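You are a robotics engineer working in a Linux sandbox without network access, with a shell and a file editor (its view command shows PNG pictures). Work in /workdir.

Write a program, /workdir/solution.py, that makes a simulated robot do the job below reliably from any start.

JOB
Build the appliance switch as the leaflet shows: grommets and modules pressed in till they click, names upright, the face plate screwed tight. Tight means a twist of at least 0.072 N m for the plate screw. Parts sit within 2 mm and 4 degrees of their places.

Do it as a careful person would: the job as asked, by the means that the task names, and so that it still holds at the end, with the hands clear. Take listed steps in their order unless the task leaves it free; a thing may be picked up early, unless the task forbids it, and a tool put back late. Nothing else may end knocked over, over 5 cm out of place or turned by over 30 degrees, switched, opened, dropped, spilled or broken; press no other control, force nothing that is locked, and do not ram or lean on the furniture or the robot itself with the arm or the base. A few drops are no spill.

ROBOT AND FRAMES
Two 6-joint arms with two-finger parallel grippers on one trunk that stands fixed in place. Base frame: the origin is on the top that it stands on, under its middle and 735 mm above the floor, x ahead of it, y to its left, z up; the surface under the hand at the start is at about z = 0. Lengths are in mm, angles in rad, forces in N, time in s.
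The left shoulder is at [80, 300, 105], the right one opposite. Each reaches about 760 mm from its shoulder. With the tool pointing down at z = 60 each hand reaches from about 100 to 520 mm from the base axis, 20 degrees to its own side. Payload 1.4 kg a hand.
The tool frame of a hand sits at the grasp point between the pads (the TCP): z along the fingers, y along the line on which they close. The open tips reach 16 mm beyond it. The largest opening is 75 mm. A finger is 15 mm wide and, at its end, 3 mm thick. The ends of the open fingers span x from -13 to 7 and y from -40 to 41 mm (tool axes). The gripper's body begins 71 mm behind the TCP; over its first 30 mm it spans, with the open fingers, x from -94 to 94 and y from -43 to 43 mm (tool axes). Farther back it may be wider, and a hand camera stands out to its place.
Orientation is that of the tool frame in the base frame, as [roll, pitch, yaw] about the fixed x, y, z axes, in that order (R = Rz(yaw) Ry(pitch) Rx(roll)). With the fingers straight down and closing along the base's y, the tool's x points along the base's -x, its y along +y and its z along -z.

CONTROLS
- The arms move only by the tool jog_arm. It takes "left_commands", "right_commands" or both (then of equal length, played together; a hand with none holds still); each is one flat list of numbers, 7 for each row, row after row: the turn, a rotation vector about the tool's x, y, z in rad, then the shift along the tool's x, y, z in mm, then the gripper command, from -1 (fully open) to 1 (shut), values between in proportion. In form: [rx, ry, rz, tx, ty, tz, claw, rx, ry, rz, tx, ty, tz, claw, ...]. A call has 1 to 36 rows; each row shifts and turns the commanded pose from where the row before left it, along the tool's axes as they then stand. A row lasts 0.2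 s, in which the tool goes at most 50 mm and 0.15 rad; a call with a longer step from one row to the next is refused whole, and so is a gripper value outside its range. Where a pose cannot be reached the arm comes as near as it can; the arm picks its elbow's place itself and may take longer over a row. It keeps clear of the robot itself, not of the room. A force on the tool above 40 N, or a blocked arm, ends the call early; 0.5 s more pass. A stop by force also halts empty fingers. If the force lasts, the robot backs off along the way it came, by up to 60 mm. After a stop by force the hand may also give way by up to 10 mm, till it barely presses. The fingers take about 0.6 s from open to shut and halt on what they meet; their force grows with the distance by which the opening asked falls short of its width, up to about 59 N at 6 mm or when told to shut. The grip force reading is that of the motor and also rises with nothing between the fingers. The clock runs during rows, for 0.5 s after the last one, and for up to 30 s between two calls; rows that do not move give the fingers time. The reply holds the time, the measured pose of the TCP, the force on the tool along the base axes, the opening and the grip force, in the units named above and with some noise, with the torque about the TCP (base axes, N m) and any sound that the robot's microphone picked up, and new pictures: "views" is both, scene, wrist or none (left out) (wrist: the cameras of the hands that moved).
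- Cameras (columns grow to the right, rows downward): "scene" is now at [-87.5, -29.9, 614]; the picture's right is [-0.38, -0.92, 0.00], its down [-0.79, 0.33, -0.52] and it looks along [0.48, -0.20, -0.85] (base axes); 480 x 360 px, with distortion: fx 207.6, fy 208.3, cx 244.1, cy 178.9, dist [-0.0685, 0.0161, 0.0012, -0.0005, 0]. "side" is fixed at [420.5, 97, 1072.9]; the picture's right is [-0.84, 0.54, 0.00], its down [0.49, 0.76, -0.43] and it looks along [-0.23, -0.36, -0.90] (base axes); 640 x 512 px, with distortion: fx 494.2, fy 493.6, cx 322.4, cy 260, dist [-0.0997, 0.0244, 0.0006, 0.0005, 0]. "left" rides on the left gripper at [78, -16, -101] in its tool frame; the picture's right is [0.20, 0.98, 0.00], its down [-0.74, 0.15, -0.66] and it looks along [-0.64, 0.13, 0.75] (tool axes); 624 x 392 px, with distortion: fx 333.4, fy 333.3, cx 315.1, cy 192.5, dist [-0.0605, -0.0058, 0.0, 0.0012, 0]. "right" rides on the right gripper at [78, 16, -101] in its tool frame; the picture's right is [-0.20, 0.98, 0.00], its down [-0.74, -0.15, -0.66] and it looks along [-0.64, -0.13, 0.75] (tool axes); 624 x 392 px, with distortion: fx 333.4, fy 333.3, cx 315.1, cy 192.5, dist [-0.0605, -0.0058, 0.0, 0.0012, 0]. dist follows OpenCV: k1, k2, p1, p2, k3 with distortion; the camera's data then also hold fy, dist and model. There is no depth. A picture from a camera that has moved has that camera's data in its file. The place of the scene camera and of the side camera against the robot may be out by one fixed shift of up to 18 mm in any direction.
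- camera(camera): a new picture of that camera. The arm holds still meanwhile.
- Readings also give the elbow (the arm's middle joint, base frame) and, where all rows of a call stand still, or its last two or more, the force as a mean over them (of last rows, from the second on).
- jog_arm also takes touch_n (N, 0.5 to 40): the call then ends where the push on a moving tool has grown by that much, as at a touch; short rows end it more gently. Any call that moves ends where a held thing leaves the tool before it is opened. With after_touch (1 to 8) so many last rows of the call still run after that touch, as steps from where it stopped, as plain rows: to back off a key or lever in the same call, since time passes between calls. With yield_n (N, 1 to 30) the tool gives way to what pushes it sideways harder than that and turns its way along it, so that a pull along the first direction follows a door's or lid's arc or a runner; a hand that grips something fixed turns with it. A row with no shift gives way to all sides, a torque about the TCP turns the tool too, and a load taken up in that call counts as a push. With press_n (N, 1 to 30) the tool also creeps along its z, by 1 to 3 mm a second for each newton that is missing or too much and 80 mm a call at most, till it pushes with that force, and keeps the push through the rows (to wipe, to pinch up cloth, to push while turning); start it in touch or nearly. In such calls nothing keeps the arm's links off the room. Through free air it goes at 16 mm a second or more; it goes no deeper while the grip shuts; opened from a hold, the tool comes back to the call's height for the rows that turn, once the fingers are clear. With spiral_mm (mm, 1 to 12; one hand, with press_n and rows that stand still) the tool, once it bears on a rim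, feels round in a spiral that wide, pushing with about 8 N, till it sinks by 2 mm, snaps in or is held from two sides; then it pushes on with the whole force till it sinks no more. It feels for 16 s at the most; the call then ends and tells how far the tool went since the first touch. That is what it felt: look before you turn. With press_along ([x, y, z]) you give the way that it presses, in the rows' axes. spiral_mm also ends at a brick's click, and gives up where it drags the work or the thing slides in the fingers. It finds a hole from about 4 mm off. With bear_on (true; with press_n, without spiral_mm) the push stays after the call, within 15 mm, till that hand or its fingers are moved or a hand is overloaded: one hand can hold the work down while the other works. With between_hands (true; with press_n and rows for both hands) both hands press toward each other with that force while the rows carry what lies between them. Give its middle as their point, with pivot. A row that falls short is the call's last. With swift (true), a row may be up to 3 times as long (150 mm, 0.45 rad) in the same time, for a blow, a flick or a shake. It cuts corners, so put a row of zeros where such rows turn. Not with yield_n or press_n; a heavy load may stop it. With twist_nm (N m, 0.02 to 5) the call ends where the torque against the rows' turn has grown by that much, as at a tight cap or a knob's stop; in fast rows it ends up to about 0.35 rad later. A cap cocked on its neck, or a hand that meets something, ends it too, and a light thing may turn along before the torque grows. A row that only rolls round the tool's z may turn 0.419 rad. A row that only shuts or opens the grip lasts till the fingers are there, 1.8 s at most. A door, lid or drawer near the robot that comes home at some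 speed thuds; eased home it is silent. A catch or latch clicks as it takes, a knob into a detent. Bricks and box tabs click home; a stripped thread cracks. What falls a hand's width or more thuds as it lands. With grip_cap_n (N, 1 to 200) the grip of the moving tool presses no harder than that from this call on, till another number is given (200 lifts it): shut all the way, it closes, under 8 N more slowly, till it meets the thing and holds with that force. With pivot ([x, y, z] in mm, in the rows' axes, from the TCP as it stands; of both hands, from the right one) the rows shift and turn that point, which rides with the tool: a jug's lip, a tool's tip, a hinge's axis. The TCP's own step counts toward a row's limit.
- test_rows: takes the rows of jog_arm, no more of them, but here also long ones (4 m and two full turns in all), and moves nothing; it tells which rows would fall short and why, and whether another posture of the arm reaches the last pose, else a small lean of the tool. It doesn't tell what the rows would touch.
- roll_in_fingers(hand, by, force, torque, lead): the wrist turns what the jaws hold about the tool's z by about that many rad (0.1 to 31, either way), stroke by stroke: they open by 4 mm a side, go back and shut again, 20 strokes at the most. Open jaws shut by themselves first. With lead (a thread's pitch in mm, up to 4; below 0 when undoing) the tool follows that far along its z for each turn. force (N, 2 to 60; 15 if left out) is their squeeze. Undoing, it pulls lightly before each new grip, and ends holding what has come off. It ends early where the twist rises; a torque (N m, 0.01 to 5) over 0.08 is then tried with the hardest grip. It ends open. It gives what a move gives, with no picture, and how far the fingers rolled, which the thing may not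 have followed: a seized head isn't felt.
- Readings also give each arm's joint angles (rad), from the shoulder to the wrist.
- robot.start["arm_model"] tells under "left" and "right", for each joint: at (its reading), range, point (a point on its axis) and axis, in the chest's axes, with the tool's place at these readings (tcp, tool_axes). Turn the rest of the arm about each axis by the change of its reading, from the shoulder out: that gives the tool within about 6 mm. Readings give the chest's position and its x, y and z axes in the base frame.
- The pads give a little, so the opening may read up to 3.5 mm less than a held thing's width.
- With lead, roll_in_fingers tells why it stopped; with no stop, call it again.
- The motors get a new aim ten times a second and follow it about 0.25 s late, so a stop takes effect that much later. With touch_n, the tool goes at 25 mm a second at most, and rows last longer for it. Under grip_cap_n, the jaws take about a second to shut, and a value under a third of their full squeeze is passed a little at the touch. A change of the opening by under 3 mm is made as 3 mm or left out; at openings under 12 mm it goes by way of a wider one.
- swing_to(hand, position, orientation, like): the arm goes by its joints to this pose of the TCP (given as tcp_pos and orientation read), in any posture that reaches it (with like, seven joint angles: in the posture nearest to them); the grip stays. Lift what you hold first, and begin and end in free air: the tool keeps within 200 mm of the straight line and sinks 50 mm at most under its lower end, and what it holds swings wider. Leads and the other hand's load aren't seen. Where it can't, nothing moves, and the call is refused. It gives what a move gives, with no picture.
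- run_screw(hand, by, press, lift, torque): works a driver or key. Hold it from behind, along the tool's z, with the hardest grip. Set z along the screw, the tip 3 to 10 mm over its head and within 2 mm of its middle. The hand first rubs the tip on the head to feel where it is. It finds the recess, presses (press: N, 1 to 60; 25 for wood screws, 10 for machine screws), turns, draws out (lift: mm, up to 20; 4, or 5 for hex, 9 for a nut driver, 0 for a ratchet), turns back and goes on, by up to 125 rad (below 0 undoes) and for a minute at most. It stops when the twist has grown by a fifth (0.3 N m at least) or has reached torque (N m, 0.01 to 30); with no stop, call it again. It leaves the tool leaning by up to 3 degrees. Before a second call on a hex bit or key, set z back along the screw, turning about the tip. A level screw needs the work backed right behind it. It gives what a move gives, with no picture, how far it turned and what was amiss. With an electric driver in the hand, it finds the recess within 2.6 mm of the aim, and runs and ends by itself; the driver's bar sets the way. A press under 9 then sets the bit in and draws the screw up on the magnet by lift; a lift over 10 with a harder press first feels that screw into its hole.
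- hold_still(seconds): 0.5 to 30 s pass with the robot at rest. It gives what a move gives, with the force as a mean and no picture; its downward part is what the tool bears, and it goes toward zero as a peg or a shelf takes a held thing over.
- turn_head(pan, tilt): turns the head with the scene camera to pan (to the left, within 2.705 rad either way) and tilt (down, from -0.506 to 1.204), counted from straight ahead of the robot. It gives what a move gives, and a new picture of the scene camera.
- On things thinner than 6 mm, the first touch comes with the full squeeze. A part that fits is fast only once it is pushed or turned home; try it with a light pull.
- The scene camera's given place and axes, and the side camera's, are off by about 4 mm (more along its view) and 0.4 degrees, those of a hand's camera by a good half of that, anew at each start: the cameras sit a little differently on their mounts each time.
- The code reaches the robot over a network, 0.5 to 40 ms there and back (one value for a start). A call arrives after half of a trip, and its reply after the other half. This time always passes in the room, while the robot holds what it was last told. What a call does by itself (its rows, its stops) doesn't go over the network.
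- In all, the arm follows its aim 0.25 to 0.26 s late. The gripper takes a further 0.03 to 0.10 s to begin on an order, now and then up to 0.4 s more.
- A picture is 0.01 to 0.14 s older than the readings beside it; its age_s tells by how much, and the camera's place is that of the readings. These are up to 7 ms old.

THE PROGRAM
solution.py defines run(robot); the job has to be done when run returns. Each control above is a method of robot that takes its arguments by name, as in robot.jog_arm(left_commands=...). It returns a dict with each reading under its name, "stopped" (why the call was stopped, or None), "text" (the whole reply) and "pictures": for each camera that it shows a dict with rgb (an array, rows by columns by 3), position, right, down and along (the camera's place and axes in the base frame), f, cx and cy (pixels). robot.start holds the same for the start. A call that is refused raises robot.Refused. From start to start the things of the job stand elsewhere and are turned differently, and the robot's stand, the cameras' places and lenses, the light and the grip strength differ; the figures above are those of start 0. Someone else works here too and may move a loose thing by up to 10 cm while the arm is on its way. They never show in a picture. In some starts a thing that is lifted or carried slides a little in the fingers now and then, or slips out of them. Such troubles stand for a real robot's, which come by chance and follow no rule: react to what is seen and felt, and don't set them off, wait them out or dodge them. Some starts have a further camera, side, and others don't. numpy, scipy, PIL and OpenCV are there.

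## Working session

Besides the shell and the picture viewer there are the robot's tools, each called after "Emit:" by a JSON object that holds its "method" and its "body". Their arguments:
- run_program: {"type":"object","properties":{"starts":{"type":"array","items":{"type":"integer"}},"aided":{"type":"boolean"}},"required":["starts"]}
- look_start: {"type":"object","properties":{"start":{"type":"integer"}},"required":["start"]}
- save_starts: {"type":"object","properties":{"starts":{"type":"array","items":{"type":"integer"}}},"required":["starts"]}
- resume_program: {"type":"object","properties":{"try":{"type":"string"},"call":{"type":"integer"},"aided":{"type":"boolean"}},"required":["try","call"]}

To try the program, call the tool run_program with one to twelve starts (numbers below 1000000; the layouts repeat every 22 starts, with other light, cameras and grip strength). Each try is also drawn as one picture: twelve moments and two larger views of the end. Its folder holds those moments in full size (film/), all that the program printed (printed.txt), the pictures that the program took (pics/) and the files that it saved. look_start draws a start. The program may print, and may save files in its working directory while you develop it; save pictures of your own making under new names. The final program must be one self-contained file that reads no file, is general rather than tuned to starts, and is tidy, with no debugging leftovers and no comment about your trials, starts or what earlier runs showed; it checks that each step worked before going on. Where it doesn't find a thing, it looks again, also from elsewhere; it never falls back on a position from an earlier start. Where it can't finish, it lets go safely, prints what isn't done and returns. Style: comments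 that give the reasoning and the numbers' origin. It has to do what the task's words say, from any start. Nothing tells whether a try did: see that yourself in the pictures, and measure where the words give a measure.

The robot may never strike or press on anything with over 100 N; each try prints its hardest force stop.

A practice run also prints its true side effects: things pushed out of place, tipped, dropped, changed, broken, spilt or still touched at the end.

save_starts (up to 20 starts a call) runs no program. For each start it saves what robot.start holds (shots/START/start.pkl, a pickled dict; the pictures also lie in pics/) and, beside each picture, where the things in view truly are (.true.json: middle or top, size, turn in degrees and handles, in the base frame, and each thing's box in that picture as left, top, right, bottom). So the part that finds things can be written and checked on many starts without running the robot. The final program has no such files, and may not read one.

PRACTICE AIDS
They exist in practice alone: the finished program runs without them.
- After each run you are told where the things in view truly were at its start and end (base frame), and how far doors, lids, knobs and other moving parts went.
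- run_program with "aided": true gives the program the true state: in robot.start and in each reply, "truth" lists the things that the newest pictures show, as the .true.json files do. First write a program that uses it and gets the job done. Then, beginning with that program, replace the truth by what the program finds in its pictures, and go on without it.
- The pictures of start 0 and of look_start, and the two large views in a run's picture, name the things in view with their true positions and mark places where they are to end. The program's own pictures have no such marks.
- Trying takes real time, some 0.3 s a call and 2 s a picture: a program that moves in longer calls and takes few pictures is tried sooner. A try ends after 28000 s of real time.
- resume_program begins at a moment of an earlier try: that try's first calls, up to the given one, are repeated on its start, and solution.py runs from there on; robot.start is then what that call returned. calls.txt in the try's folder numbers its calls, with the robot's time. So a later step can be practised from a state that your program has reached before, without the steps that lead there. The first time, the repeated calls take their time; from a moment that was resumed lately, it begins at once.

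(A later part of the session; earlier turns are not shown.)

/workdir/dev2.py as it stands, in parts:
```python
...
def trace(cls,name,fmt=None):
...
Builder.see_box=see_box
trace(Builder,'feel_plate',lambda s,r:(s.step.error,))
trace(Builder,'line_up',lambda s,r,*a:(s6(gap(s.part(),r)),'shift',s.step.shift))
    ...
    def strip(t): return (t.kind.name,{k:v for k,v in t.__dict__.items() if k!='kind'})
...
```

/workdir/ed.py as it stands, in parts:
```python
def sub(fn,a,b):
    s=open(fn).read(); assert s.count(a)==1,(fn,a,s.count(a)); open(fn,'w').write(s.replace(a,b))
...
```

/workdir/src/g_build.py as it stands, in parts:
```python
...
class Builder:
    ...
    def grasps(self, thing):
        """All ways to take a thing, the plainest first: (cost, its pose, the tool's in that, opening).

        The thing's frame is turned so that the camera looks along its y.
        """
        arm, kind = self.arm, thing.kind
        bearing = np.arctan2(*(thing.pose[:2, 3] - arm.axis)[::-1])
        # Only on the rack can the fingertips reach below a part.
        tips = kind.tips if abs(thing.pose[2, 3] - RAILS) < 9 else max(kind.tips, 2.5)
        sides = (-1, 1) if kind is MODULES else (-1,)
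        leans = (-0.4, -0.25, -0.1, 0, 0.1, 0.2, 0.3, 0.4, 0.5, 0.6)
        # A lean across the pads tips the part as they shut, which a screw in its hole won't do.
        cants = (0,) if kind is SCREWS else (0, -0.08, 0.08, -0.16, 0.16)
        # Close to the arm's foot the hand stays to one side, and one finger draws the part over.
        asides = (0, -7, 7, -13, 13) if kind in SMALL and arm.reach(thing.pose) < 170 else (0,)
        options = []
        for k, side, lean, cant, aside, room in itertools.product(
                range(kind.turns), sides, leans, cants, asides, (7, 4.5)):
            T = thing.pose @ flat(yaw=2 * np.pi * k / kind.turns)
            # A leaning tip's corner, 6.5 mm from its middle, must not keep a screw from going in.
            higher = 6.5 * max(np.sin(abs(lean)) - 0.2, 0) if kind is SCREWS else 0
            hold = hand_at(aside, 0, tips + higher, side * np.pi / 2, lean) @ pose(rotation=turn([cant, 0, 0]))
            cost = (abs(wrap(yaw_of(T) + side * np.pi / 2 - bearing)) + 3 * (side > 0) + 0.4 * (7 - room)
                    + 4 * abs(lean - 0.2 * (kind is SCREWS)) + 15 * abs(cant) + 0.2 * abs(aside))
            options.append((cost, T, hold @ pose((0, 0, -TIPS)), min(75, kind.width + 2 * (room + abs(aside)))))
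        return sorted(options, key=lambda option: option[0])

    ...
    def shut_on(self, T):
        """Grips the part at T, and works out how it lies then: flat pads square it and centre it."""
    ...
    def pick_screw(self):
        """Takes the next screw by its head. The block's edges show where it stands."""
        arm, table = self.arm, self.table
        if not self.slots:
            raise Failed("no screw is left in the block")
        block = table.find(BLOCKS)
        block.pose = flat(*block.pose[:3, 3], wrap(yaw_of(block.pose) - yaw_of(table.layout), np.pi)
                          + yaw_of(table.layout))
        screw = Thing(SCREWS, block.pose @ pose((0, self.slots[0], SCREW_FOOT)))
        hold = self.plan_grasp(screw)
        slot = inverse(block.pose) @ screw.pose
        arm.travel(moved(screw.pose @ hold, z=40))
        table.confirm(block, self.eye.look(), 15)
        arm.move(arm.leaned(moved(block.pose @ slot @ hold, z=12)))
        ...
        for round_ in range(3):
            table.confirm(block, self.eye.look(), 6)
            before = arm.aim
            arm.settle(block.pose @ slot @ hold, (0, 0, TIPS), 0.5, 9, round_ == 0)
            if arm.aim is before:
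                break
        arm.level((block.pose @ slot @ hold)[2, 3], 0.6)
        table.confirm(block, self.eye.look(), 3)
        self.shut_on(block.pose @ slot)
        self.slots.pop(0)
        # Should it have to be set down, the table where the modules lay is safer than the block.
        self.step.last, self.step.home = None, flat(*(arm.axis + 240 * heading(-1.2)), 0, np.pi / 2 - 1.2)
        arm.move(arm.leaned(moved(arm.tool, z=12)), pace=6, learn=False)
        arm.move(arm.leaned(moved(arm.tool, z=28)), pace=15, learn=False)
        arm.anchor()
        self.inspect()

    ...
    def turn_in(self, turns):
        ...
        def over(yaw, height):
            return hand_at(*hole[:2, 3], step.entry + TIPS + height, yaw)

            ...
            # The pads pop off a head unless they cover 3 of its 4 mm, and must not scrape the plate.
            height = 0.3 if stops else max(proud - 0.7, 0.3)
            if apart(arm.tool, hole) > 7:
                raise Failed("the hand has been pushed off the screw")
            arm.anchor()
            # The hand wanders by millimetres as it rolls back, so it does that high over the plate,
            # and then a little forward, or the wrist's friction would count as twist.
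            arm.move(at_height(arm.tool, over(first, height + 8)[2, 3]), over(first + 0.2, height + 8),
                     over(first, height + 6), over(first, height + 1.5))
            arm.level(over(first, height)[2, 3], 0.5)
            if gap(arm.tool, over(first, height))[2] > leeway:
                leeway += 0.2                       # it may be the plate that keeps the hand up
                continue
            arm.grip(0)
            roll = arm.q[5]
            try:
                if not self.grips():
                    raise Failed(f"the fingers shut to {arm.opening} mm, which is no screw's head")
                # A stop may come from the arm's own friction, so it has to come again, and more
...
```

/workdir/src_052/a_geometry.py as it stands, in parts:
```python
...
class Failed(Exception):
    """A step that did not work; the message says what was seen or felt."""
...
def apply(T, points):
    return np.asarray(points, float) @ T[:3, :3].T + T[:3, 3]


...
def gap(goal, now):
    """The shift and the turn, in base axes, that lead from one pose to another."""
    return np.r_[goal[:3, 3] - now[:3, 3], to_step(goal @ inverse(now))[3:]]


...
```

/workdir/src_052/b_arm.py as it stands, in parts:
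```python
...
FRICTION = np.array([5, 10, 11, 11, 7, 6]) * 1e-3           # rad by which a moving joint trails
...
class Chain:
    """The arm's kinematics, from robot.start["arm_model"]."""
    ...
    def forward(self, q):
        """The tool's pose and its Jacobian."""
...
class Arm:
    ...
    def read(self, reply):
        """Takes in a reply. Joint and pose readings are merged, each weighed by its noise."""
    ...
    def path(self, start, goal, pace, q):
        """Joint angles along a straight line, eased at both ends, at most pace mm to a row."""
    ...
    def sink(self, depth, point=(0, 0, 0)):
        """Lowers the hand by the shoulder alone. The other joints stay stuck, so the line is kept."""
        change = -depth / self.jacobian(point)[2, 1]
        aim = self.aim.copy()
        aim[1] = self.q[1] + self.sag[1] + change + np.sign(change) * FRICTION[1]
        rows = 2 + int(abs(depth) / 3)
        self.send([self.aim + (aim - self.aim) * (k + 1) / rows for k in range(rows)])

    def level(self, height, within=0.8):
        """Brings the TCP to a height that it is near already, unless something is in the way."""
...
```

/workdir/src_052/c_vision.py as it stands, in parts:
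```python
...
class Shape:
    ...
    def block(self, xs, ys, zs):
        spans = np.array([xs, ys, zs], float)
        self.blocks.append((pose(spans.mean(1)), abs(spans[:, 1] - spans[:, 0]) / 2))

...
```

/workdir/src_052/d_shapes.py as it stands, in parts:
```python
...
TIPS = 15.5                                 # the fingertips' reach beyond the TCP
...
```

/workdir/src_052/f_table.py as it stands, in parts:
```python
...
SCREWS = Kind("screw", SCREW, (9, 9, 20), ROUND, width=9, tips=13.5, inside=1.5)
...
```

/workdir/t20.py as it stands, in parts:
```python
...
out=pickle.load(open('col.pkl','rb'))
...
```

```bash
cd /workdir; cat t13.py | head -40; cat > t99.py <<'E'
from t13 import *
import re,glob,os
rows=[]
for d in sorted(glob.glob('runs/03[7-9]_*')+glob.glob('runs/04[0-6]_*')):
    if not os.path.exists(d+'/log.pkl'): continue
    P=pickle.load(open(d+'/log.pkl','rb')); L=P['log']; V=P['views']
    title=None; last=None; bz=0
    for l in open(d+'/notes.txt'):
        if '==' in l: title=l.split('==')[1].split('call')[0].strip()
        if title not in('left screw','right screw','setting the left screw','setting the right screw'): continue
        m=re.match(r'\[(\d+) v(\d+) \d+s\]\s+(?:!! )?(\w+) (.*)',l)
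        if not m: continue
        if m[3]=='see_box' and '!!' not in l: bz=float(m[4].split('] [')[1].split()[2])
        if m[3]=='see_entry':
            nums=np.array(re.findall(r'-?\d+\.?\d*',m[4]),float)
            if nums[2]<-9.4: last=(int(m[1]),int(m[2]),bz,nums[2])
        if m[3] in('insert','send') and last and 'on the rim' not in l:
            n,v,b,dep=last; last=None; T=V[v]['tool']
            corner=min(apply(T,[(x,y,TIPS) for x in(6.3,-7) for y in(-7,7)])[:,2])-68-b
            z=[L[i][2].get('right_tcp_pos') for i in range(n-2,min(n+4,len(L)))]; z=[p for p in z if p]
            dz=np.round(np.diff([p[2] for p in z]),1); dxy=np.round(np.linalg.norm(np.diff([p[:2] for p in z],axis=0),axis=1),1)
            rows.append((corner,d[5:],title[-11:],n,dep,np.degrees(np.arccos(-T[2,2])),dz[:3],dxy[:2]))
for r in sorted(rows,key=lambda r:r[0]): print('%.1f %s %s %d depth %.1f lean %.0f'%r[:6],r[6],r[7],'JOLT' if max(r[6][:2])>2 or max(r[7])>3 else '')
E
python3 t99.py
```

```text
from lib import *
import sys
def truth_at(r,n):
    c=r.views[n]['call']; t=r.log[c-1][2].get('truth') or []
    return t['things'] if isinstance(t,dict) else t
NM={'oven':'oven','hob':'hob','hood':'hood','boiling':'tap','fridge':'fridge','freezer':'freezer','dishwasher':'dishes','wine':'wine'}
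if __name__=='__main__':
  out=[]
  for d in sorted(glob.glob('runs/024_start*'))+sorted(glob.glob('runs/023_start*')):
    r=Run(d)
    for n in range(8,min(len(r.views),125)):
        tt=[x for x in truth_at(r,n) if 'switch module' in x['name'] and x['foot_top_z'][0]<2]
        if not tt or (n>17 and n%2): continue
        v=r.view(n); sh=v.box@inverse(flat(355,-295))
        for x in tt:
            T=sh@flat(*x['centre'][:2],0,np.radians(x['yaw']+90))
            px=v.project(apply(T,(0,0,28)))
            if not v.is_free(px[None])[0]: continue
            if np.linalg.norm(v.camera[:3,3]-T[:3,3])>420: continue
            f=MODULES.fit(v,T)
            if f.match<.8 or f.shown<.6: continue
            c=rocker_colour(v,f.pose)
            if c is None: continue
            high=BEZEL[1]
            faces=[np.median(v.colours(apply(f.pose,[(xx+dx,y,high+z) for dx in(-1.5,1.5) for y in(-5,0,5)])),0) for xx,z in((-9,1.5),(1,3))]
            ends=[v.colours(apply(f.pose,[(xx,y,high) for y in range(-9,10,3)])) for xx in(-16.5,17)]
            out.append((d,n,NM[x['name'].split()[0]],c,faces,ends,np.linalg.norm(v.camera[:3,3]-T[:3,3])))
    print(d,len(out),flush=True)
  pickle.dump(out,open('col.pkl','wb'))
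-2.1 046_start118 left screw 554 depth -10.8 lean 23 [ 0.5  0.3 11.2] [0.8 1. ] 
-1.9 039_start105 left screw 619 depth -11.1 lean 17 [ 0.5  0.3 10. ] [0.5 1.7] 
-1.9 045_start108 left screw 532 depth -10.0 lean 15 [ 0.3  0.3 13.6] [0.8 1.7] 
-1.8 039_start104 right screw 667 depth -11.0 lean 11 [ 0.5  0.2 10.3] [0.9 0.2] 
-1.6 045_start118 left screw 767 depth -10.9 lean 24 [ 9.1 -1.3 10.3] [4.6 1.2] JOLT
-1.6 037_start86 left screw 627 depth -11.4 lean 14 [ 0.5 -0.2 12.5] [0.4 2.3] 
-1.6 045_start111 right screw 776 depth -9.9 lean 10 [ 0.2  0.1 11.3] [0.1 0.5] 
-1.5 045_start108 right screw 626 depth -10.7 lean 15 [ 5.1 -0.4 10.3] [7.2 1.1] JOLT
-1.4 037_start88 left screw 684 depth -11.2 lean 15 [ 4.7  0.  12.9] [3.6 0.2] JOLT
-1.4 039_start96 right screw 653 depth -9.7 lean 28 [1.  0.1 9.7] [1.2 1.3] 
-1.4 046_start114 left screw 586 depth -11.4 lean 8 [0.5 0.5 9.5] [0.1 3.5] JOLT
-1.3 046_start127 left screw 1067 depth -11.2 lean 14 [ 0.9  0.  10.5] [0.8 0.4] 
-1.3 046_start108 right screw 619 depth -11.1 lean 15 [ 3.5 -0.1 12.1] [2.2 0.1] JOLT
-1.3 045_start121 left screw 570 depth -11.4 lean 9 [ 0.2  0.  11. ] [0.1 0.7] 
-1.3 037_start89 right screw 649 depth -9.7 lean 11 [ 0.3  0.6 10.9] [0.3 0.8] 
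-1.3 045_start111 left screw 726 depth -11.4 lean 9 [0.2 0.1 9.8] [0.2 0.2] 
-1.3 046_start96 left screw 587 depth -11.6 lean 18 [ 0.5 -0.1 10.3] [0.4 0.1] 
-1.2 046_start96 right screw 649 depth -10.0 lean 28 [ 0.5 -0.2 10. ] [0.5 0.4] 
-1.2 037_start85 right screw 770 depth -11.4 lean 18 [ 0.4 -0.1 11.5] [0.2 0.1] 
-1.2 039_start106 right screw 839 depth -10.9 lean 9 [ 0.1  0.2 11.3] [0.2 0.4] 
-1.2 037_start84 right screw 671 depth -11.3 lean 9 [ 0.1  0.3 10.2] [0.1 0.2] 
-1.2 045_start114 right screw 669 depth -11.2 lean 8 [ 0.4  9.2 11.8] [0.3 9.1] JOLT
-1.2 037_start86 right screw 707 depth -10.4 lean 16 [ 0.3  0.  10.9] [0.4 0.9] 
-1.1 045_start117 left screw 771 depth -11.5 lean 7 [ 0.4  0.  10.3] [0.2 0.1] 
-1.0 037_start90 right screw 573 depth -11.3 lean 15 [ 0.3  0.  12.6] [0.1 0.1] 
-1.0 045_start115 left screw 575 depth -11.3 lean 9 [ 0.3  0.  10.8] [0.1 0.2] 
-0.9 039_start96 left screw 564 depth -10.7 lean 17 [ 0.3  0.1 11. ] [0. 0.] 
-0.8 046_start124 left screw 523 depth -11.4 lean 11 [ 0.2  0.1 10. ] [0.1 0.4] 
-0.8 045_start110 left screw 510 depth -11.4 lean 14 [ 0.2  0.1 11.3] [0.2 0.2] 
-0.8 039_start102 left screw 602 depth -11.4 lean 9 [ 0.7  0.3 11.8] [0.3 0.7] 
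-0.7 039_start103 left screw 608 depth -11.4 lean 9 [ 0.5  0.  10.6] [0.2 0.2] 
-0.7 039_start105 right screw 687 depth -11.1 lean 16 [ 0.3  0.  10.3] [0.3 0.1] 
-0.7 039_start98 left screw 636 depth -11.4 lean 10 [ 0.5  0.  10.3] [0.4 0.2] 
-0.6 046_start110 right screw 613 depth -10.0 lean 15 [ 3.7  0.  12. ] [3.9 0.2] JOLT
-0.6 037_start85 left screw 589 depth -10.5 lean 10 [ 0.3  0.  11.1] [0.3 0.2] 
-0.5 045_start110 right screw 566 depth -11.3 lean 14 [ 0.4  0.7 13.6] [0.4 0.5] 
-0.4 039_start107 right screw 729 depth -10.4 lean 13 [-0.2  0.1  9.8] [0.2 0.1] 
-0.4 045_start114 left screw 583 depth -11.5 lean 7 [ 0.2  0.  10.9] [0.2 0.1] 
-0.4 039_start101 left screw 763 depth -11.4 lean 14 [ 0.2  0.1 11.8] [0.3 0.3] 
-0.3 046_start101 left screw 648 depth -11.4 lean 14 [ 0.4  0.  12.3] [0.5 0.1] 
-0.3 039_start104 left screw 568 depth -10.4 lean 11 [ 0.1  0.  10.7] [0.7 0.3] 
-0.3 039_start100 right screw 1063 depth -11.1 lean 11 [ 0.5 -0.1 10.6] [0.1 0.1] 
-0.3 039_start101 right screw 817 depth -11.3 lean 14 [ 0.2  0.  10.2] [0.4 0.1] 
-0.3 037_start88 right screw 762 depth -11.2 lean 15 [0.2 0.  9.9] [0.  0.1] 
-0.3 039_start97 right screw 819 depth -11.0 lean 6 [ 0.2  0.  11.6] [0.1 0. ] 
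-0.3 039_start106 left screw 786 depth -11.4 lean 10 [ 0.1  0.  10.9] [0.1 0.1] 
-0.3 046_start108 left screw 572 depth -11.4 lean 15 [0.3 0.  9.5] [0.1 0.1] 
-0.2 046_start125 right screw 581 depth -11.1 lean 8 [ 0.5  0.1 11.5] [0.4 0.2] 
-0.2 046_start110 left screw 565 depth -10.0 lean 16 [ 0.   0.1 11.5] [0.1 0.2] 
-0.2 037_start94 left screw 667 depth -11.4 lean 15 [ 0.3  0.  10.6] [0.4 0.1] 
-0.2 045_start115 right screw 640 depth -11.4 lean 10 [ 0.4  0.  11.3] [0.1 0.1] 
-0.2 037_start90 left screw 531 depth -11.1 lean 15 [ 0.3  0.  11.1] [0.3 0. ] 
-0.2 037_start89 left screw 585 depth -11.7 lean 10 [ 0.1  0.2 10.8] [0.3 0.4] 
-0.1 037_start92 right screw 570 depth -11.3 lean 10 [ 0.4 -0.1 10.2] [0.1 0.3] 
-0.1 039_start107 left screw 675 depth -10.4 lean 8 [ 0.4  0.  10.6] [0.1 0.1] 
-0.0 037_start87 left screw 697 depth -11.5 lean 14 [ 0.7 -0.1 11. ] [0.2 0.4] 
-0.0 046_start126 left screw 538 depth -11.6 lean 9 [ 0.3  0.1 10.3] [0.2 0.1] 
0.1 037_start91 right screw 615 depth -10.6 lean 5 [ 0.7  0.1 11.7] [0.8 0.1] 
0.1 045_start122 right screw 638 depth -11.3 lean 10 [ 0.5 -0.1  9.6] [0.7 0.1] 
0.1 037_start87 right screw 752 depth -10.1 lean 14 [-0.5  0.1 10.9] [0.5 0.4] 
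0.2 045_start117 right screw 836 depth -11.2 lean 6 [ 0.3 -0.1 12.6] [0.2 0.6] 
0.2 039_start97 left screw 763 depth -11.4 lean 7 [ 0.3  0.1 10.8] [0.1 0.1] 
0.2 039_start103 right screw 684 depth -11.1 lean 8 [ 0.7  0.  11.5] [0.3 0.2] 
0.2 046_start114 right screw 647 depth -11.1 lean 8 [ 0.5  0.3 10.7] [0.1 0.4] 
0.3 037_start93 right screw 1003 depth -11.1 lean 9 [ 0.5  0.  10.2] [0.2 0.1] 
0.3 037_start95 right screw 628 depth -11.4 lean 8 [ 0.4  0.  10.9] [0.3 0.3] 
0.6 046_start127 right screw 1117 depth -11.2 lean 14 [ 0.3  0.  10.2] [0.3 0.1] 
0.7 037_start92 left screw 527 depth -11.3 lean 11 [ 0.4  0.  10.7] [0.1 0.1] 
0.8 046_start126 right screw 608 depth -11.3 lean 7 [ 0.5  0.  12. ] [0.1 0.1] 
0.8 037_start84 left screw 615 depth -10.5 lean 9 [ 0.   0.  10.8] [0.1 0.1] 
0.9 045_start120 right screw 650 depth -11.4 lean 11 [ 0.2  0.  11. ] [0.5 0.8] 
0.9 037_start95 left screw 575 depth -10.5 lean 7 [-0.3  0.  10.9] [0.5 0.4] 
0.9 039_start102 right screw 650 depth -9.6 lean 9 [ 0.3  0.2 11.5] [0.1 0.1] 
1.0 045_start121 right screw 615 depth -10.5 lean 4 [ 0.2  0.  11.4] [0.4 0.2] 
1.1 046_start124 right screw 586 depth -11.6 lean 10 [ 0.5  0.  11.4] [0.6 0.5] 
1.1 043_start107 left screw 81 depth -10.7 lean 9 [-0.5  0.  11. ] [0.1 0.4] 
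1.1 045_start120 left screw 590 depth -11.4 lean 10 [ 0.3  0.  11.6] [0.3 0.2] 
1.2 045_start122 left screw 565 depth -11.1 lean 11 [ 0.1  0.4 10.2] [1.1 0.7] 
1.2 046_start125 left screw 529 depth -11.5 lean 9 [ 0.5  0.2 11.2] [0.4 0.4] 
1.4 037_start94 right screw 713 depth -9.6 lean 10 [-0.1  0.  11.9] [0.5 0.6] 
1.6 039_start99 left screw 556 depth -10.2 lean 11 [-1.1  0.1 10.1] [0.1 0.4] 
1.6 039_start98 right screw 689 depth -10.6 lean 11 [0.2 0.  9.3] [0.1 0.3] 
2.1 039_start99 right screw 601 depth -11.2 lean 5 [ 0.2  0.  11.9] [0.2 0.2] 
2.3 037_start93 left screw 918 depth -10.1 lean 9 [-0.2  0.  10.5] [0.1 0.1] 
2.3 039_start100 left screw 1007 depth -9.9 lean 10 [ 0.5 -0.2 10.1] [0.6 0.1] 
2.5 046_start101 right screw 776 depth -9.6 lean 9 [ 0.3  0.1 11.9] [0.2 0.1] 
2.6 037_start91 left screw 560 depth -10.3 lean 11 [0.5 0.1 9.8] [0.1 0.2] 
```

```bash
cd /workdir; cat > t100.py <<'E'
from t13 import *
import re,glob,os
for d in sorted(glob.glob(sys.argv[1])):
    P=pickle.load(open(d+'/log.pkl','rb')); L=P['log']; M={m[0]:m for m in P['moves']}
    S=pickle.load(open(d+'/states.pkl','rb'))
    if 'start left screw' not in S: continue
    off=pickle.loads(S['start left screw'])['arm']['offsets']; ch=Chain(P['start'],'right')
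    N=open(d+'/notes.txt').read()
    marks=[(int(m[2]),m[1]) for m in re.finditer(r'== ((?:start|tighten) \w+) screw call (\d+)',N)]
    bz={int(m[1]):float(m[2]) for m in re.finditer(r'\[(\d+) v\d+ \d+s\]\s+see_box \[[^\]]*\] \[\s*\S+\s+\S+\s+(\S+)',N)}
    def tip(q):
        T=ch.forward(q+off)[0]; return apply(T,(0,0,TIPS))[2]-68
    print(d[5:])
    for (a,t),(b,_) in zip(marks,marks[1:]+[(len(L),'')]):
        z0=[v for k,v in bz.items() if a<k<=b][:1]; out=[]
        for i in range(a,b):
            if 'twist_nm' in L[i][1] and i+1 in M and i in M:
                g=M[i]; s=M[i+1]; o=M.get(i+2)
                lows=[tip(M[j][4]) for j in range(i-5,i) if j in M and M[j][6]<6 and M[j][6]>1]
                out.append('%.1f/%.1f>%.1f>%.1f%s'%(min(lows+[9]),tip(g[4]),tip(s[4]),tip(o[4]) if o else 9,'*' if L[i][2]['stopped'] else ''))
        print('  ',t[:1]+t.split()[1][0],z0,' '.join(out))
E
python3 t100.py 'runs/046_*'
```

```text
046_start101
   sl [0.7] 4.7/4.5>4.5>3.6 4.3/4.2>4.0>4.2 1.0/3.8>3.4>3.5 1.3/3.9>3.4>3.5 1.8/3.1>2.7>2.8 3.1/2.9>3.1>3.0
   sr [0.7] 3.4/3.8>3.5>3.4 4.2/4.3>4.8>4.9 3.1/4.4>4.5>4.6 2.6/3.4>3.2>3.2 3.4/3.5>3.8>3.8 0.7/3.2>3.0>3.0
   tl [0.5] 2.9/1.8>1.8>1.8 1.3/1.6>1.4>1.6 -0.1/2.4>2.9>3.2 1.0/1.5>1.2>1.2 1.3/1.0>1.0>1.0 -0.3/0.4>0.0>-0.1 0.7/0.0>-0.1>-0.2 0.2/0.0>-0.0>-0.1 -0.3/0.3>0.1>-0.0 -0.1/-0.2>-0.0>-0.1* 0.2/0.2>0.7>1.0*
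   tr [1.6] -0.2/2.7>3.2>3.3 2.1/2.1>2.5>2.5 1.3/2.0>1.7>1.5 0.5/1.2>1.2>1.2 0.2/1.2>1.2>2.1 0.1/1.3>1.7>1.7 1.0/0.8>1.4>1.4 0.8/0.8>0.9>1.0 -0.7/0.9>0.6>0.7* -0.6/-0.1>0.6>0.8*
046_start108
   sl [-0.7] 3.6/3.9>3.7>3.3 2.8/3.7>3.2>3.5 2.2/4.2>4.3>5.2 3.5/3.3>4.0>1.0 2.2/2.8>2.1>2.0 2.9/2.9>3.6>3.6
   sr [1.1] 0.2/0.2>1.1>1.2 3.7/3.5>3.7>3.5 2.9/3.3>3.2>3.1 2.9/2.8>3.3>2.2 0.7/2.8>2.8>2.7 3.0/2.8>3.2>2.9
   tl [0.9] 2.2/1.2>1.7>1.7 2.4/2.6>3.0>3.2 2.1/2.0>2.5>2.7 1.5/0.8>1.0>1.0 -0.1/1.7>1.7>1.6 -0.9/1.4>1.6>1.6 0.9/0.6>1.1>1.6 1.0/0.1>0.7>1.6 -0.7/0.3>0.6>0.9 -0.2/0.5>0.4>0.4* 0.6/0.7>1.0>1.0*
   tr [1.0] 0.8/2.4>2.2>2.2 0.6/3.2>3.0>3.1 2.1/2.1>2.9>3.0 1.9/1.9>2.5>2.4 1.8/1.7>2.1>2.3 -0.5/0.8>0.8>0.8 0.0/1.2>1.5>1.6 -0.5/0.5>1.1>1.4 -0.9/-0.3>0.0>0.6 0.8/0.7>1.0>1.0* -0.4/0.2>0.6>0.4*
046_start110
   sl [0.4] 3.4/3.8>3.5>3.5 3.6/3.5>3.7>3.6 3.6/3.4>2.9>2.6 3.9/3.9>3.8>3.9 2.2/2.9>2.9>2.8 -0.2/1.2>0.6>0.7
   sr [1.2] 2.7/4.2>3.7>3.8
   tl [0.6] 2.6/2.7>2.9>3.1 -0.1/2.1>1.9>1.9 1.6/1.0>0.8>0.9 0.4/2.0>2.1>2.4 1.6/1.8>1.8>1.6 1.0/1.0>1.5>1.5 -0.0/0.5>0.1>-0.0 -0.2/0.3>0.4>1.1 0.2/-0.6>-0.6>-0.6 -0.0/-0.8>-0.5>-0.5* -0.8/0.3>0.3>0.4*
   tr [1.2] 
046_start114
   sl [0.8] 3.3/4.0>3.5>3.1 3.3/4.5>3.8>4.0 1.8/3.7>3.3>3.3 2.1/2.2>2.3>2.9 3.3/3.2>3.2>3.1 1.9/2.9>2.3>2.3
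   sr [0.8] 1.5/4.1>4.0>4.7 3.1/3.6>3.0>3.0 4.0/3.7>4.0>4.0 3.5/3.3>3.7>4.1 2.9/2.7>2.8>2.8 1.2/3.0>2.5>3.5
   tl [0.7] 1.8/2.4>1.8>1.7 1.4/2.4>1.6>1.5 0.5/2.0>1.6>1.6 0.8/0.6>0.2>1.3 0.4/1.1>0.4>0.7 1.4/1.4>1.7>1.9 0.6/0.2>0.3>0.4 0.2/0.1>0.2>0.3 -0.3/0.3>-0.2>-0.0* -0.3/0.7>0.3>0.3*
   tr [1.3] 0.7/2.3>1.8>1.8 0.2/2.9>2.6>2.9 1.7/1.7>2.2>2.4 0.9/1.8>1.9>1.5 -0.8/1.5>1.7>2.5 0.8/0.8>1.3>2.1 0.3/0.3>1.0>0.8 0.7/0.4>0.5>0.4 -0.9/0.7>0.1>0.3* 0.8/0.2>0.8>0.7*
046_start124
   sl [0.6] 4.3/4.0>4.7>4.9 2.8/4.3>4.5>4.6 3.6/3.6>4.1>4.5 3.8/3.6>3.8>3.8 2.5/2.9>2.7>1.2 1.0/2.8>2.7>2.8
   sr [0.6] 4.4/4.5>4.6>4.5 2.9/3.9>3.6>3.5 2.3/4.3>4.2>4.5 2.4/3.0>2.9>2.9 3.5/2.0>2.6>2.6 1.6/2.6>2.3>2.2
   tl [0.4] 2.8/2.4>2.9>3.0 0.4/2.7>2.7>2.2 1.2/2.0>1.7>1.8 0.4/2.1>2.1>2.6 1.7/1.4>1.7>1.7 0.3/0.9>0.6>0.7 -0.2/0.6>0.3>0.3 -0.3/0.9>0.8>1.0 0.3/0.2>0.3>0.2 -0.9/0.4>0.5>0.6* -0.9/0.4>0.1>0.5*
   tr [1.3] 2.9/2.9>3.0>2.4 1.4/2.5>2.5>3.1 2.0/1.6>2.5>2.5 1.5/1.4>1.9>2.2 1.0/0.5>1.6>2.1 1.5/1.6>1.7>-0.5 -0.0/1.0>0.9>0.9 0.7/0.1>0.6>0.6 0.3/0.1>0.4>0.3* 0.6/0.4>0.7>0.1*
046_start125
   sl [0.5] 3.3/4.3>3.8>3.6 4.1/3.6>3.6>3.6 1.9/3.4>3.1>4.0 3.6/3.1>3.2>3.2 1.7/3.9>3.3>3.4 1.6/3.4>3.9>4.0
   sr [0.3] 2.8/5.8>5.2>5.2 3.4/3.6>3.7>3.1 1.4/4.1>4.2>3.9 3.0/2.2>2.4>2.3 0.6/3.0>2.7>2.6 2.3/2.8>2.2>2.4
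   tl [0.5] -0.4/3.7>3.5>4.4 2.5/2.3>3.2>3.3 2.4/2.3>2.6>2.9 1.9/1.9>2.4>2.0 0.5/1.3>0.7>0.9 0.6/0.3>0.5>0.5 -0.3/0.6>1.5>1.7 0.0/0.1>0.1>-0.0 0.2/-0.2>0.1>0.1* -0.4/0.3>0.1>0.2*
   tr [1.1] 2.6/2.2>2.7>2.5 0.4/2.6>3.0>2.7 2.2/1.9>2.3>2.0 0.9/2.0>2.1>2.1 1.5/1.4>1.7>1.4 1.2/1.3>1.5>1.7 0.6/0.6>0.9>1.0 -0.6/0.1>-0.1>-0.1 -0.7/-0.1>0.1>0.1* 0.2/-0.6>-0.2>-0.1*
046_start126
   sl [1.0] 3.5/3.6>3.3>3.0 4.0/3.5>3.3>3.4 3.3/3.0>3.0>2.6 3.0/1.7>1.6>1.3 3.0/1.9>1.9>1.6 2.5/2.3>2.2>1.9
   sr [1.1] 3.7/4.2>4.0>3.5 2.3/4.4>3.9>3.7 3.3/3.3>3.0>2.7 2.6/3.2>2.5>2.5 3.0/2.7>2.6>2.6 1.0/3.1>2.8>2.5
   tl [0.7] 1.7/2.1>1.5>1.2 2.5/2.0>1.8>1.7 1.8/1.7>1.8>1.5 1.2/0.8>0.5>0.4 0.6/1.1>0.5>0.1 1.3/0.9>0.5>0.3 -0.0/0.5>0.1>0.0 0.1/0.1>0.3>0.1 0.8/0.3>0.4>0.3 0.1/0.1>0.6>0.6* 0.5/0.1>0.5>0.5*
   tr [1.5] 2.6/2.7>2.4>2.3 2.7/2.0>2.2>2.3 0.7/2.1>1.7>1.5 1.9/1.7>1.6>1.4 0.5/0.9>0.5>0.2 1.0/0.6>0.7>0.4 -0.0/0.5>0.0>0.1 0.5/0.0>0.0>-0.2 -0.4/0.2>-0.2>-0.1* -0.3/-0.1>0.7>0.8*
046_start127
   sl [0.4] 3.8/3.6>4.0>3.9 3.1/3.7>3.8>4.1 2.5/3.3>3.3>3.9 3.5/3.3>4.2>4.9 2.7/2.5>3.0>2.9 3.2/3.0>3.6>3.0
   sr [0.7] 1.7/4.7>5.1>3.7 1.6/4.3>5.0>5.1 2.1/4.0>3.8>3.8 3.5/2.7>3.2>3.2 3.5/3.5>4.2>4.2 2.3/1.8>2.4>2.3
   tl [0.3] -0.1/2.7>3.4>1.8 2.3/2.1>2.6>2.7 2.0/1.6>2.4>2.5 -0.3/1.6>2.2>2.2 1.4/1.1>1.8>1.8 0.2/1.1>1.6>1.9 -1.0/1.4>1.2>1.3 0.6/0.4>0.9>0.8 0.4/-0.1>0.4>0.6* -0.7/0.4>0.4>0.6*
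   tr [1.4] 2.2/1.5>1.8>1.9 1.4/2.1>2.0>2.0 -0.4/2.2>2.8>2.7 2.0/2.0>2.4>2.3 -0.0/1.5>1.2>1.2 0.4/1.1>1.9>1.8 0.8/0.7>1.4>1.6 0.1/-0.5>1.4>1.3 -0.8/0.3>0.5>0.2 0.2/0.3>0.6>0.7* -0.7/0.5>0.8>0.9*
046_start96
   sl [0.6] 3.7/3.8>3.8>3.8 3.5/3.3>3.7>3.5 3.5/3.4>4.0>3.8 2.2/3.6>3.2>3.1 2.9/2.7>2.8>2.8 3.3/3.2>3.5>3.9
   sr [0.8] 4.2/4.2>5.1>5.2 2.1/4.4>4.1>4.2 3.7/3.6>3.9>4.1 2.9/2.9>3.4>3.5 3.5/2.8>2.7>1.7 1.6/2.5>2.2>2.4
   tl [0.5] 1.2/1.8>1.6>1.1 0.2/3.3>3.1>3.1 2.4/2.6>3.0>1.9 0.7/1.4>1.1>1.2 0.5/1.7>1.2>1.1 1.4/1.4>1.5>1.5 -0.6/1.8>1.5>1.6 0.2/0.1>0.9>0.8 -0.5/1.8>1.5>1.5 -0.2/0.4>0.4>0.8* -0.3/-0.3>-0.1>-0.1*
   tr [1.5] 1.2/2.4>2.5>2.4 1.8/1.6>2.0>2.0 0.3/0.2>1.0>1.8 1.7/1.7>2.2>1.5 0.4/1.1>2.2>1.3 0.3/1.2>0.8>0.8 1.3/1.2>1.4>1.4 -0.2/0.1>0.1>0.2 -0.8/-0.0>-0.2>-0.2* -0.4/0.6>0.5>1.1*
```

```bash
cd /workdir; cat > t101.py <<'E'
from t13 import *
import re,glob,os
R={}
for d in sorted(glob.glob(sys.argv[1])):
    P=pickle.load(open(d+'/log.pkl','rb')); L=P['log']; M={m[0]:m for m in P['moves']}
    S=pickle.load(open(d+'/states.pkl','rb'))
    if 'start left screw' not in S: continue
    st=pickle.loads(S['start left screw']); off=st['arm']['offsets']; ch=Chain(P['start'],'right')
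    tip=lambda q: apply(ch.forward(q+off)[0],(0,0,TIPS))[2]-68
    k=None
    for n in sorted(M):
        if n<=st['call']: continue
        _,q0,a0,a1,q1,sag,rows=M[n]
        da=a1-a0
        if rows>8 and 'twist_nm' not in L[n-1][1]: k=0; continue
        if k is not None and 2<=rows<8 and abs(np.delete(da,1)).max()<1e-9:
            J=ch.forward(q0+off)[1]; lag=a1[1]-q0[1]-sag[1]
            want=(lag-np.sign(lag)*FRICTION[1])*J[2,1]
            got=tip(q1)-tip(q0); sh=(q1-q0)[1]*J[2,1]
            R.setdefault((min(k,2),want>0),[]).append((want,got,sh,tip(q0),tip(q1),*((a0-q0-sag)*1e3),*((q1-q0)*1e3))); k+=1
        else: k=None
for key in sorted(R):
    a=np.array(R[key]); e=a[:,1]-a[:,0]
    print(key,len(a),'want',np.percentile(a[:,0],[5,50,95]).round(1),'err',np.percentile(e,[2,10,50,90,98]).round(1),'shoulder err',np.percentile(a[:,2]-a[:,0],[2,10,50,90,98]).round(1),'others',np.percentile(a[:,1]-a[:,2],[2,10,50,90,98]).round(1))
a=np.array(R[(0,False)]); a=a[a[:,4]>0.6]
for lo,hi in((-1,-.5),(-1.5,-1),(-2,-1.5),(-3,-2),(-4,-3),(-9,-4)):
    b=a[(a[:,0]>lo)&(a[:,0]<=hi)]
    if len(b): print(lo,hi,len(b),np.percentile(b[:,1]-b[:,0],[2,10,50,90,98]).round(1),'lag before',np.median(b[:,5:11],0).round(),'moved',np.median(b[:,11:],0).round())
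E
python3 t101.py 'runs/046_*'
```

```text
(0, np.False_) 323 want [-4.5 -2.9 -1.4] err [-2.6 -1.7 -0.4  1.   1.8] shoulder err [-1.2 -0.3  0.9  1.9  2.4] others [-2.9 -2.2 -1.2 -0.1  0.1]
(1, np.False_) 76 want [-2.  -0.9 -0.5] err [-1.3 -0.6  0.7  1.1  1.7] shoulder err [-1.3 -0.4  0.7  1.3  2. ] others [-1.1 -0.6 -0.   0.   0.2]
(1, np.True_) 148 want [0.6 1.1 2.5] err [-1.2 -0.7 -0.1  0.9  1.9] shoulder err [-1.4 -0.9 -0.2  1.   1.8] others [-0.8 -0.4  0.1  0.4  0.6]
(2, np.False_) 121 want [-2.1 -0.8 -0.5] err [-2.  -1.1  0.2  0.8  1.4] shoulder err [-1.8 -0.9  0.5  1.   1.5] others [-1.3 -0.7 -0.1  0.   0.1]
(2, np.True_) 97 want [0.5 0.8 1.7] err [-1.4 -0.9 -0.3  1.3  2.3] shoulder err [-1.6 -0.9 -0.5  1.4  2.8] others [-1.  -0.2  0.   0.3  0.5]
-1 -0.5 6 [-0.4 -0.2  0.4  0.7  0.8] lag before [-4.  9.  7. -8. -4.  6.] moved [-0.  1.  1. -2.  0.  0.]
-1.5 -1 12 [-2.  -0.9  0.2  1.   1.5] lag before [-4.  9.  7. -8. -3.  6.] moved [-0.  3.  1. -1.  0.  0.]
-2 -1.5 32 [-1.9 -1.2 -0.3  0.8  1. ] lag before [-3. 10.  9. -9. -2.  6.] moved [ 0.  4.  3. -3.  0.  0.]
-3 -2 81 [-2.5 -1.6  0.3  1.4  2. ] lag before [ -4.  11.  10. -10.  -4.   6.] moved [-0.  5.  3. -3.  0.  0.]
-4 -3 65 [-2.6 -1.6  0.   1.1  1.7] lag before [ -4.  12.  12. -11.  -3.   6.] moved [-0.  9.  5. -3. -0.  0.]
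-9 -4 28 [-1.8 -1.5 -0.1  1.2  1.9] lag before [ -4.  14.  12. -11.  -4.   6.] moved [-0. 11.  7. -4.  0.  2.]
```

```bash
cd /workdir; cat > t102.py <<'E'
from t13 import *
import re,glob,os
R=[]
for d in sorted(sum((glob.glob(g) for g in sys.argv[1:]),[])):
    P=pickle.load(open(d+'/log.pkl','rb')); L=P['log']; M={m[0]:m for m in P['moves']}
    S=pickle.load(open(d+'/states.pkl','rb'))
    if 'start left screw' not in S: continue
    st=pickle.loads(S['start left screw']); off=st['arm']['offsets']; ch=Chain(P['start'],'right')
    tip=lambda q: apply(ch.forward(q+off)[0],(0,0,TIPS))[2]-68
    prev=None; k=None
    for n in sorted(M):
        if n<=st['call']: continue
        _,q0,a0,a1,q1,sag,rows=M[n]; da=a1-a0
        if rows>8 and 'twist_nm' not in L[n-1][1]: k=0; prev=1; continue
        if k is not None and 2<=rows<8 and abs(np.delete(da,1)).max()<1e-9:
            J=ch.forward(q0+off)[1][2,1]
            if prev and tip(q1)>0.3 and da[1]>0: R.append((k,da[1]*J,(q1-q0)[1]*J,tip(q1)-tip(q0),(a0-q0)[1]*1e3,(a1-q1)[1]*1e3))
            prev=prev and (a1-q1-sag)[1]>0; k+=1
        else: k=None
a=np.array(R)
for k in(0,1,2):
  for lo,hi in((0,-.7),(-.7,-1.4),(-1.4,-2.5),(-2.5,-9)):
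    b=a[(np.minimum(a[:,0],2)==k)&(a[:,1]<lo)&(a[:,1]>=hi)]
    if len(b)>2: print(k,lo,hi,len(b),'shoulder-aim',np.percentile(b[:,2]-b[:,1],[2,10,50,90,98]).round(1),'tip-aim',np.percentile(b[:,3]-b[:,1],[2,10,50,90,98]).round(1),'lag',np.percentile(b[:,4],[10,50,90]).round(),np.percentile(b[:,5],[10,50,90]).round())
E
python3 t102.py 'runs/046_*' 'runs/045_*'
```

```text
0 0 -0.7 16 shoulder-aim [-1.  -0.2  0.3  0.7  0.7] tip-aim [-1.1 -0.4  0.2  0.6  0.7] lag [10. 12. 16.] [11. 13. 16.]
0 -0.7 -1.4 100 shoulder-aim [-1.2 -0.7  0.6  1.3  1.3] tip-aim [-1.3 -0.7  0.3  0.9  1.2] lag [ 8. 11. 14.] [ 9. 13. 16.]
0 -1.4 -2.5 389 shoulder-aim [-1.5 -0.7  0.7  1.7  2.1] tip-aim [-2.3 -1.3 -0.   1.   1.5] lag [ 7. 10. 13.] [ 8. 12. 16.]
0 -2.5 -9 497 shoulder-aim [-1.  -0.5  0.8  2.1  3.2] tip-aim [-2.6 -1.8 -0.7  0.5  1.7] lag [ 6.  9. 11.] [ 8. 12. 15.]
1 0 -0.7 132 shoulder-aim [-2.2 -0.6  0.2  0.6  0.7] tip-aim [-2.3 -0.9  0.1  0.5  0.7] lag [10. 13. 16.] [10. 13. 16.]
1 -0.7 -1.4 46 shoulder-aim [-2.2 -1.8 -0.3  0.9  1.2] tip-aim [-2.7 -1.8 -0.5  0.6  0.9] lag [11. 13. 16.] [ 7. 12. 16.]
1 -1.4 -2.5 6 shoulder-aim [-3.1 -1.9 -0.1  0.9  1.2] tip-aim [-3.2 -2.1 -0.5  0.5  1. ] lag [12. 14. 20.] [ 8. 13. 22.]
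2 0 -0.7 193 shoulder-aim [-1.7 -1.   0.3  0.6  0.6] tip-aim [-1.7 -1.1  0.1  0.5  0.6] lag [10. 13. 16.] [10. 13. 16.]
2 -0.7 -1.4 47 shoulder-aim [-2.5 -1.8  0.2  0.8  1. ] tip-aim [-2.6 -1.9  0.1  0.8  1. ] lag [12. 14. 16.] [ 9. 14. 16.]
```

```bash
cd /workdir; python3 - <<'E'
from ed import *
sub(G,'''            # A leaning tip's corner, 6.5 mm from its middle, must not keep a screw from going in.
            higher = 6.5 * max(np.sin(abs(lean)) - 0.2, 0) if kind is SCREWS else 0
''','''            # A leaning tip's corner, 6.5 mm from its middle, has to stay off the plate as a screw
            # goes in. But the pads must cover the head, which begins 2.5 mm higher.
            higher = min(0.3 + 6.5 * np.sin(abs(lean)), 2.5) if kind is SCREWS else 0
''')
sub(G,'''        if not self.slots:
            raise Failed("no screw is left in the block")
''','')
sub(G,'''        self.shut_on(block.pose @ slot)
        self.slots.pop(0)
''','''        self.slots.reverse()                        # they take turns, as a screw may also stay behind
        self.shut_on(block.pose @ slot)
''')
sub(G,'''                     over(first, height + 6), over(first, height + 1.5))
            arm.level(over(first, height)[2, 3], 0.5)
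''','''                     over(first, height + 6), over(first, height + 3))
            # As the shoulder starts, the other joints catch up with their aims by up to 2.5 mm.
            arm.sink(max(gap(arm.tool, over(first, height + 2.2))[2], 1))
            arm.level(over(first, height)[2, 3], 0.5)
''')
s=open('dev2.py').read()
s=s.replace("trace(Builder,'feel_plate'","trace(Builder,'let_go',lambda s,r,*a:None)\ntrace(Builder,'feel_plate'") if 0 else s
open('dev2.py','w').write(s)
E
sed -n '/def turn_in/,/def screw_tight/p' src/g_build.py; ./mk.sh
```

```text
    def turn_in(self, turns):
        """Turns a screw by its head, stroke by stroke, until it has made so many turns or is tight."""
        arm, step = self.arm, self.step
        arm.ask(STROKE_OPENING)
        seat = self.eye.box @ step.seat
        first, last = yaw_of(self.eye.box) + 1.3, yaw_of(self.eye.box) - 1.3
        arm.travel(hand_at(*seat[:2, 3], 110, (first + last) / 2))
        hole = self.see_box(self.eye.look(), seat) @ at_height(step.seat, step.entry)

        def over(yaw, height):
            return hand_at(*hole[:2, 3], step.entry + TIPS + height, yaw)

        stops, leeway = 0, 0.6
        for _ in range(32):
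            if step.turned > 2 * np.pi * turns:
                return True
            proud = SCREW_PROUD - PITCH * step.turned / (2 * np.pi)
            # The pads pop off a head unless they cover 3 of its 4 mm, and must not scrape the plate.
            height = 0.3 if stops else max(proud - 0.7, 0.3)
            if apart(arm.tool, hole) > 7:
                raise Failed("the hand has been pushed off the screw")
            arm.anchor()
            # The hand wanders by millimetres as it rolls back, so it does that high over the plate,
            # and then a little forward, or the wrist's friction would count as twist.
            arm.move(at_height(arm.tool, over(first, height + 8)[2, 3]), over(first + 0.2, height + 8),
                     over(first, height + 6), over(first, height + 3))
            # As the shoulder starts, the other joints catch up with their aims by up to 2.5 mm.
            arm.sink(max(gap(arm.tool, over(first, height + 2.2))[2], 1))
            arm.level(over(first, height)[2, 3], 0.5)
            if gap(arm.tool, over(first, height))[2] > leeway:
                leeway += 0.2                       # it may be the plate that keeps the hand up
                continue
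            arm.grip(0)
            roll = arm.q[5]
            try:
                if not self.grips():
                    raise Failed(f"the fingers shut to {arm.opening} mm, which is no screw's head")
                # A stop may come from the arm's own friction, so it has to come again, and more
                # often if the thread is not yet used up.
                if stops >= (2 if proud < 1 else 5):
                    # A last stroke in which the pads slip leaves all the twist that they can give.
                    arm.move(over(first - 1.2, height), pace=20, learn=False)
                    return True
                arm.move(over(last, height), learn=False, twist_nm=TWIST)
                stops = 0
            except Failed as trouble:
                if "torque" in str(trouble):
                    stops += 1
                elif "left the tool" not in str(trouble):
                    raise
            finally:
                step.turned += abs(arm.q[5] - roll)
                arm.grip(STROKE_OPENING)
        raise Failed("the twist does not rise")

    def screw_tight(self):
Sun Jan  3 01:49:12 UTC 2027
```

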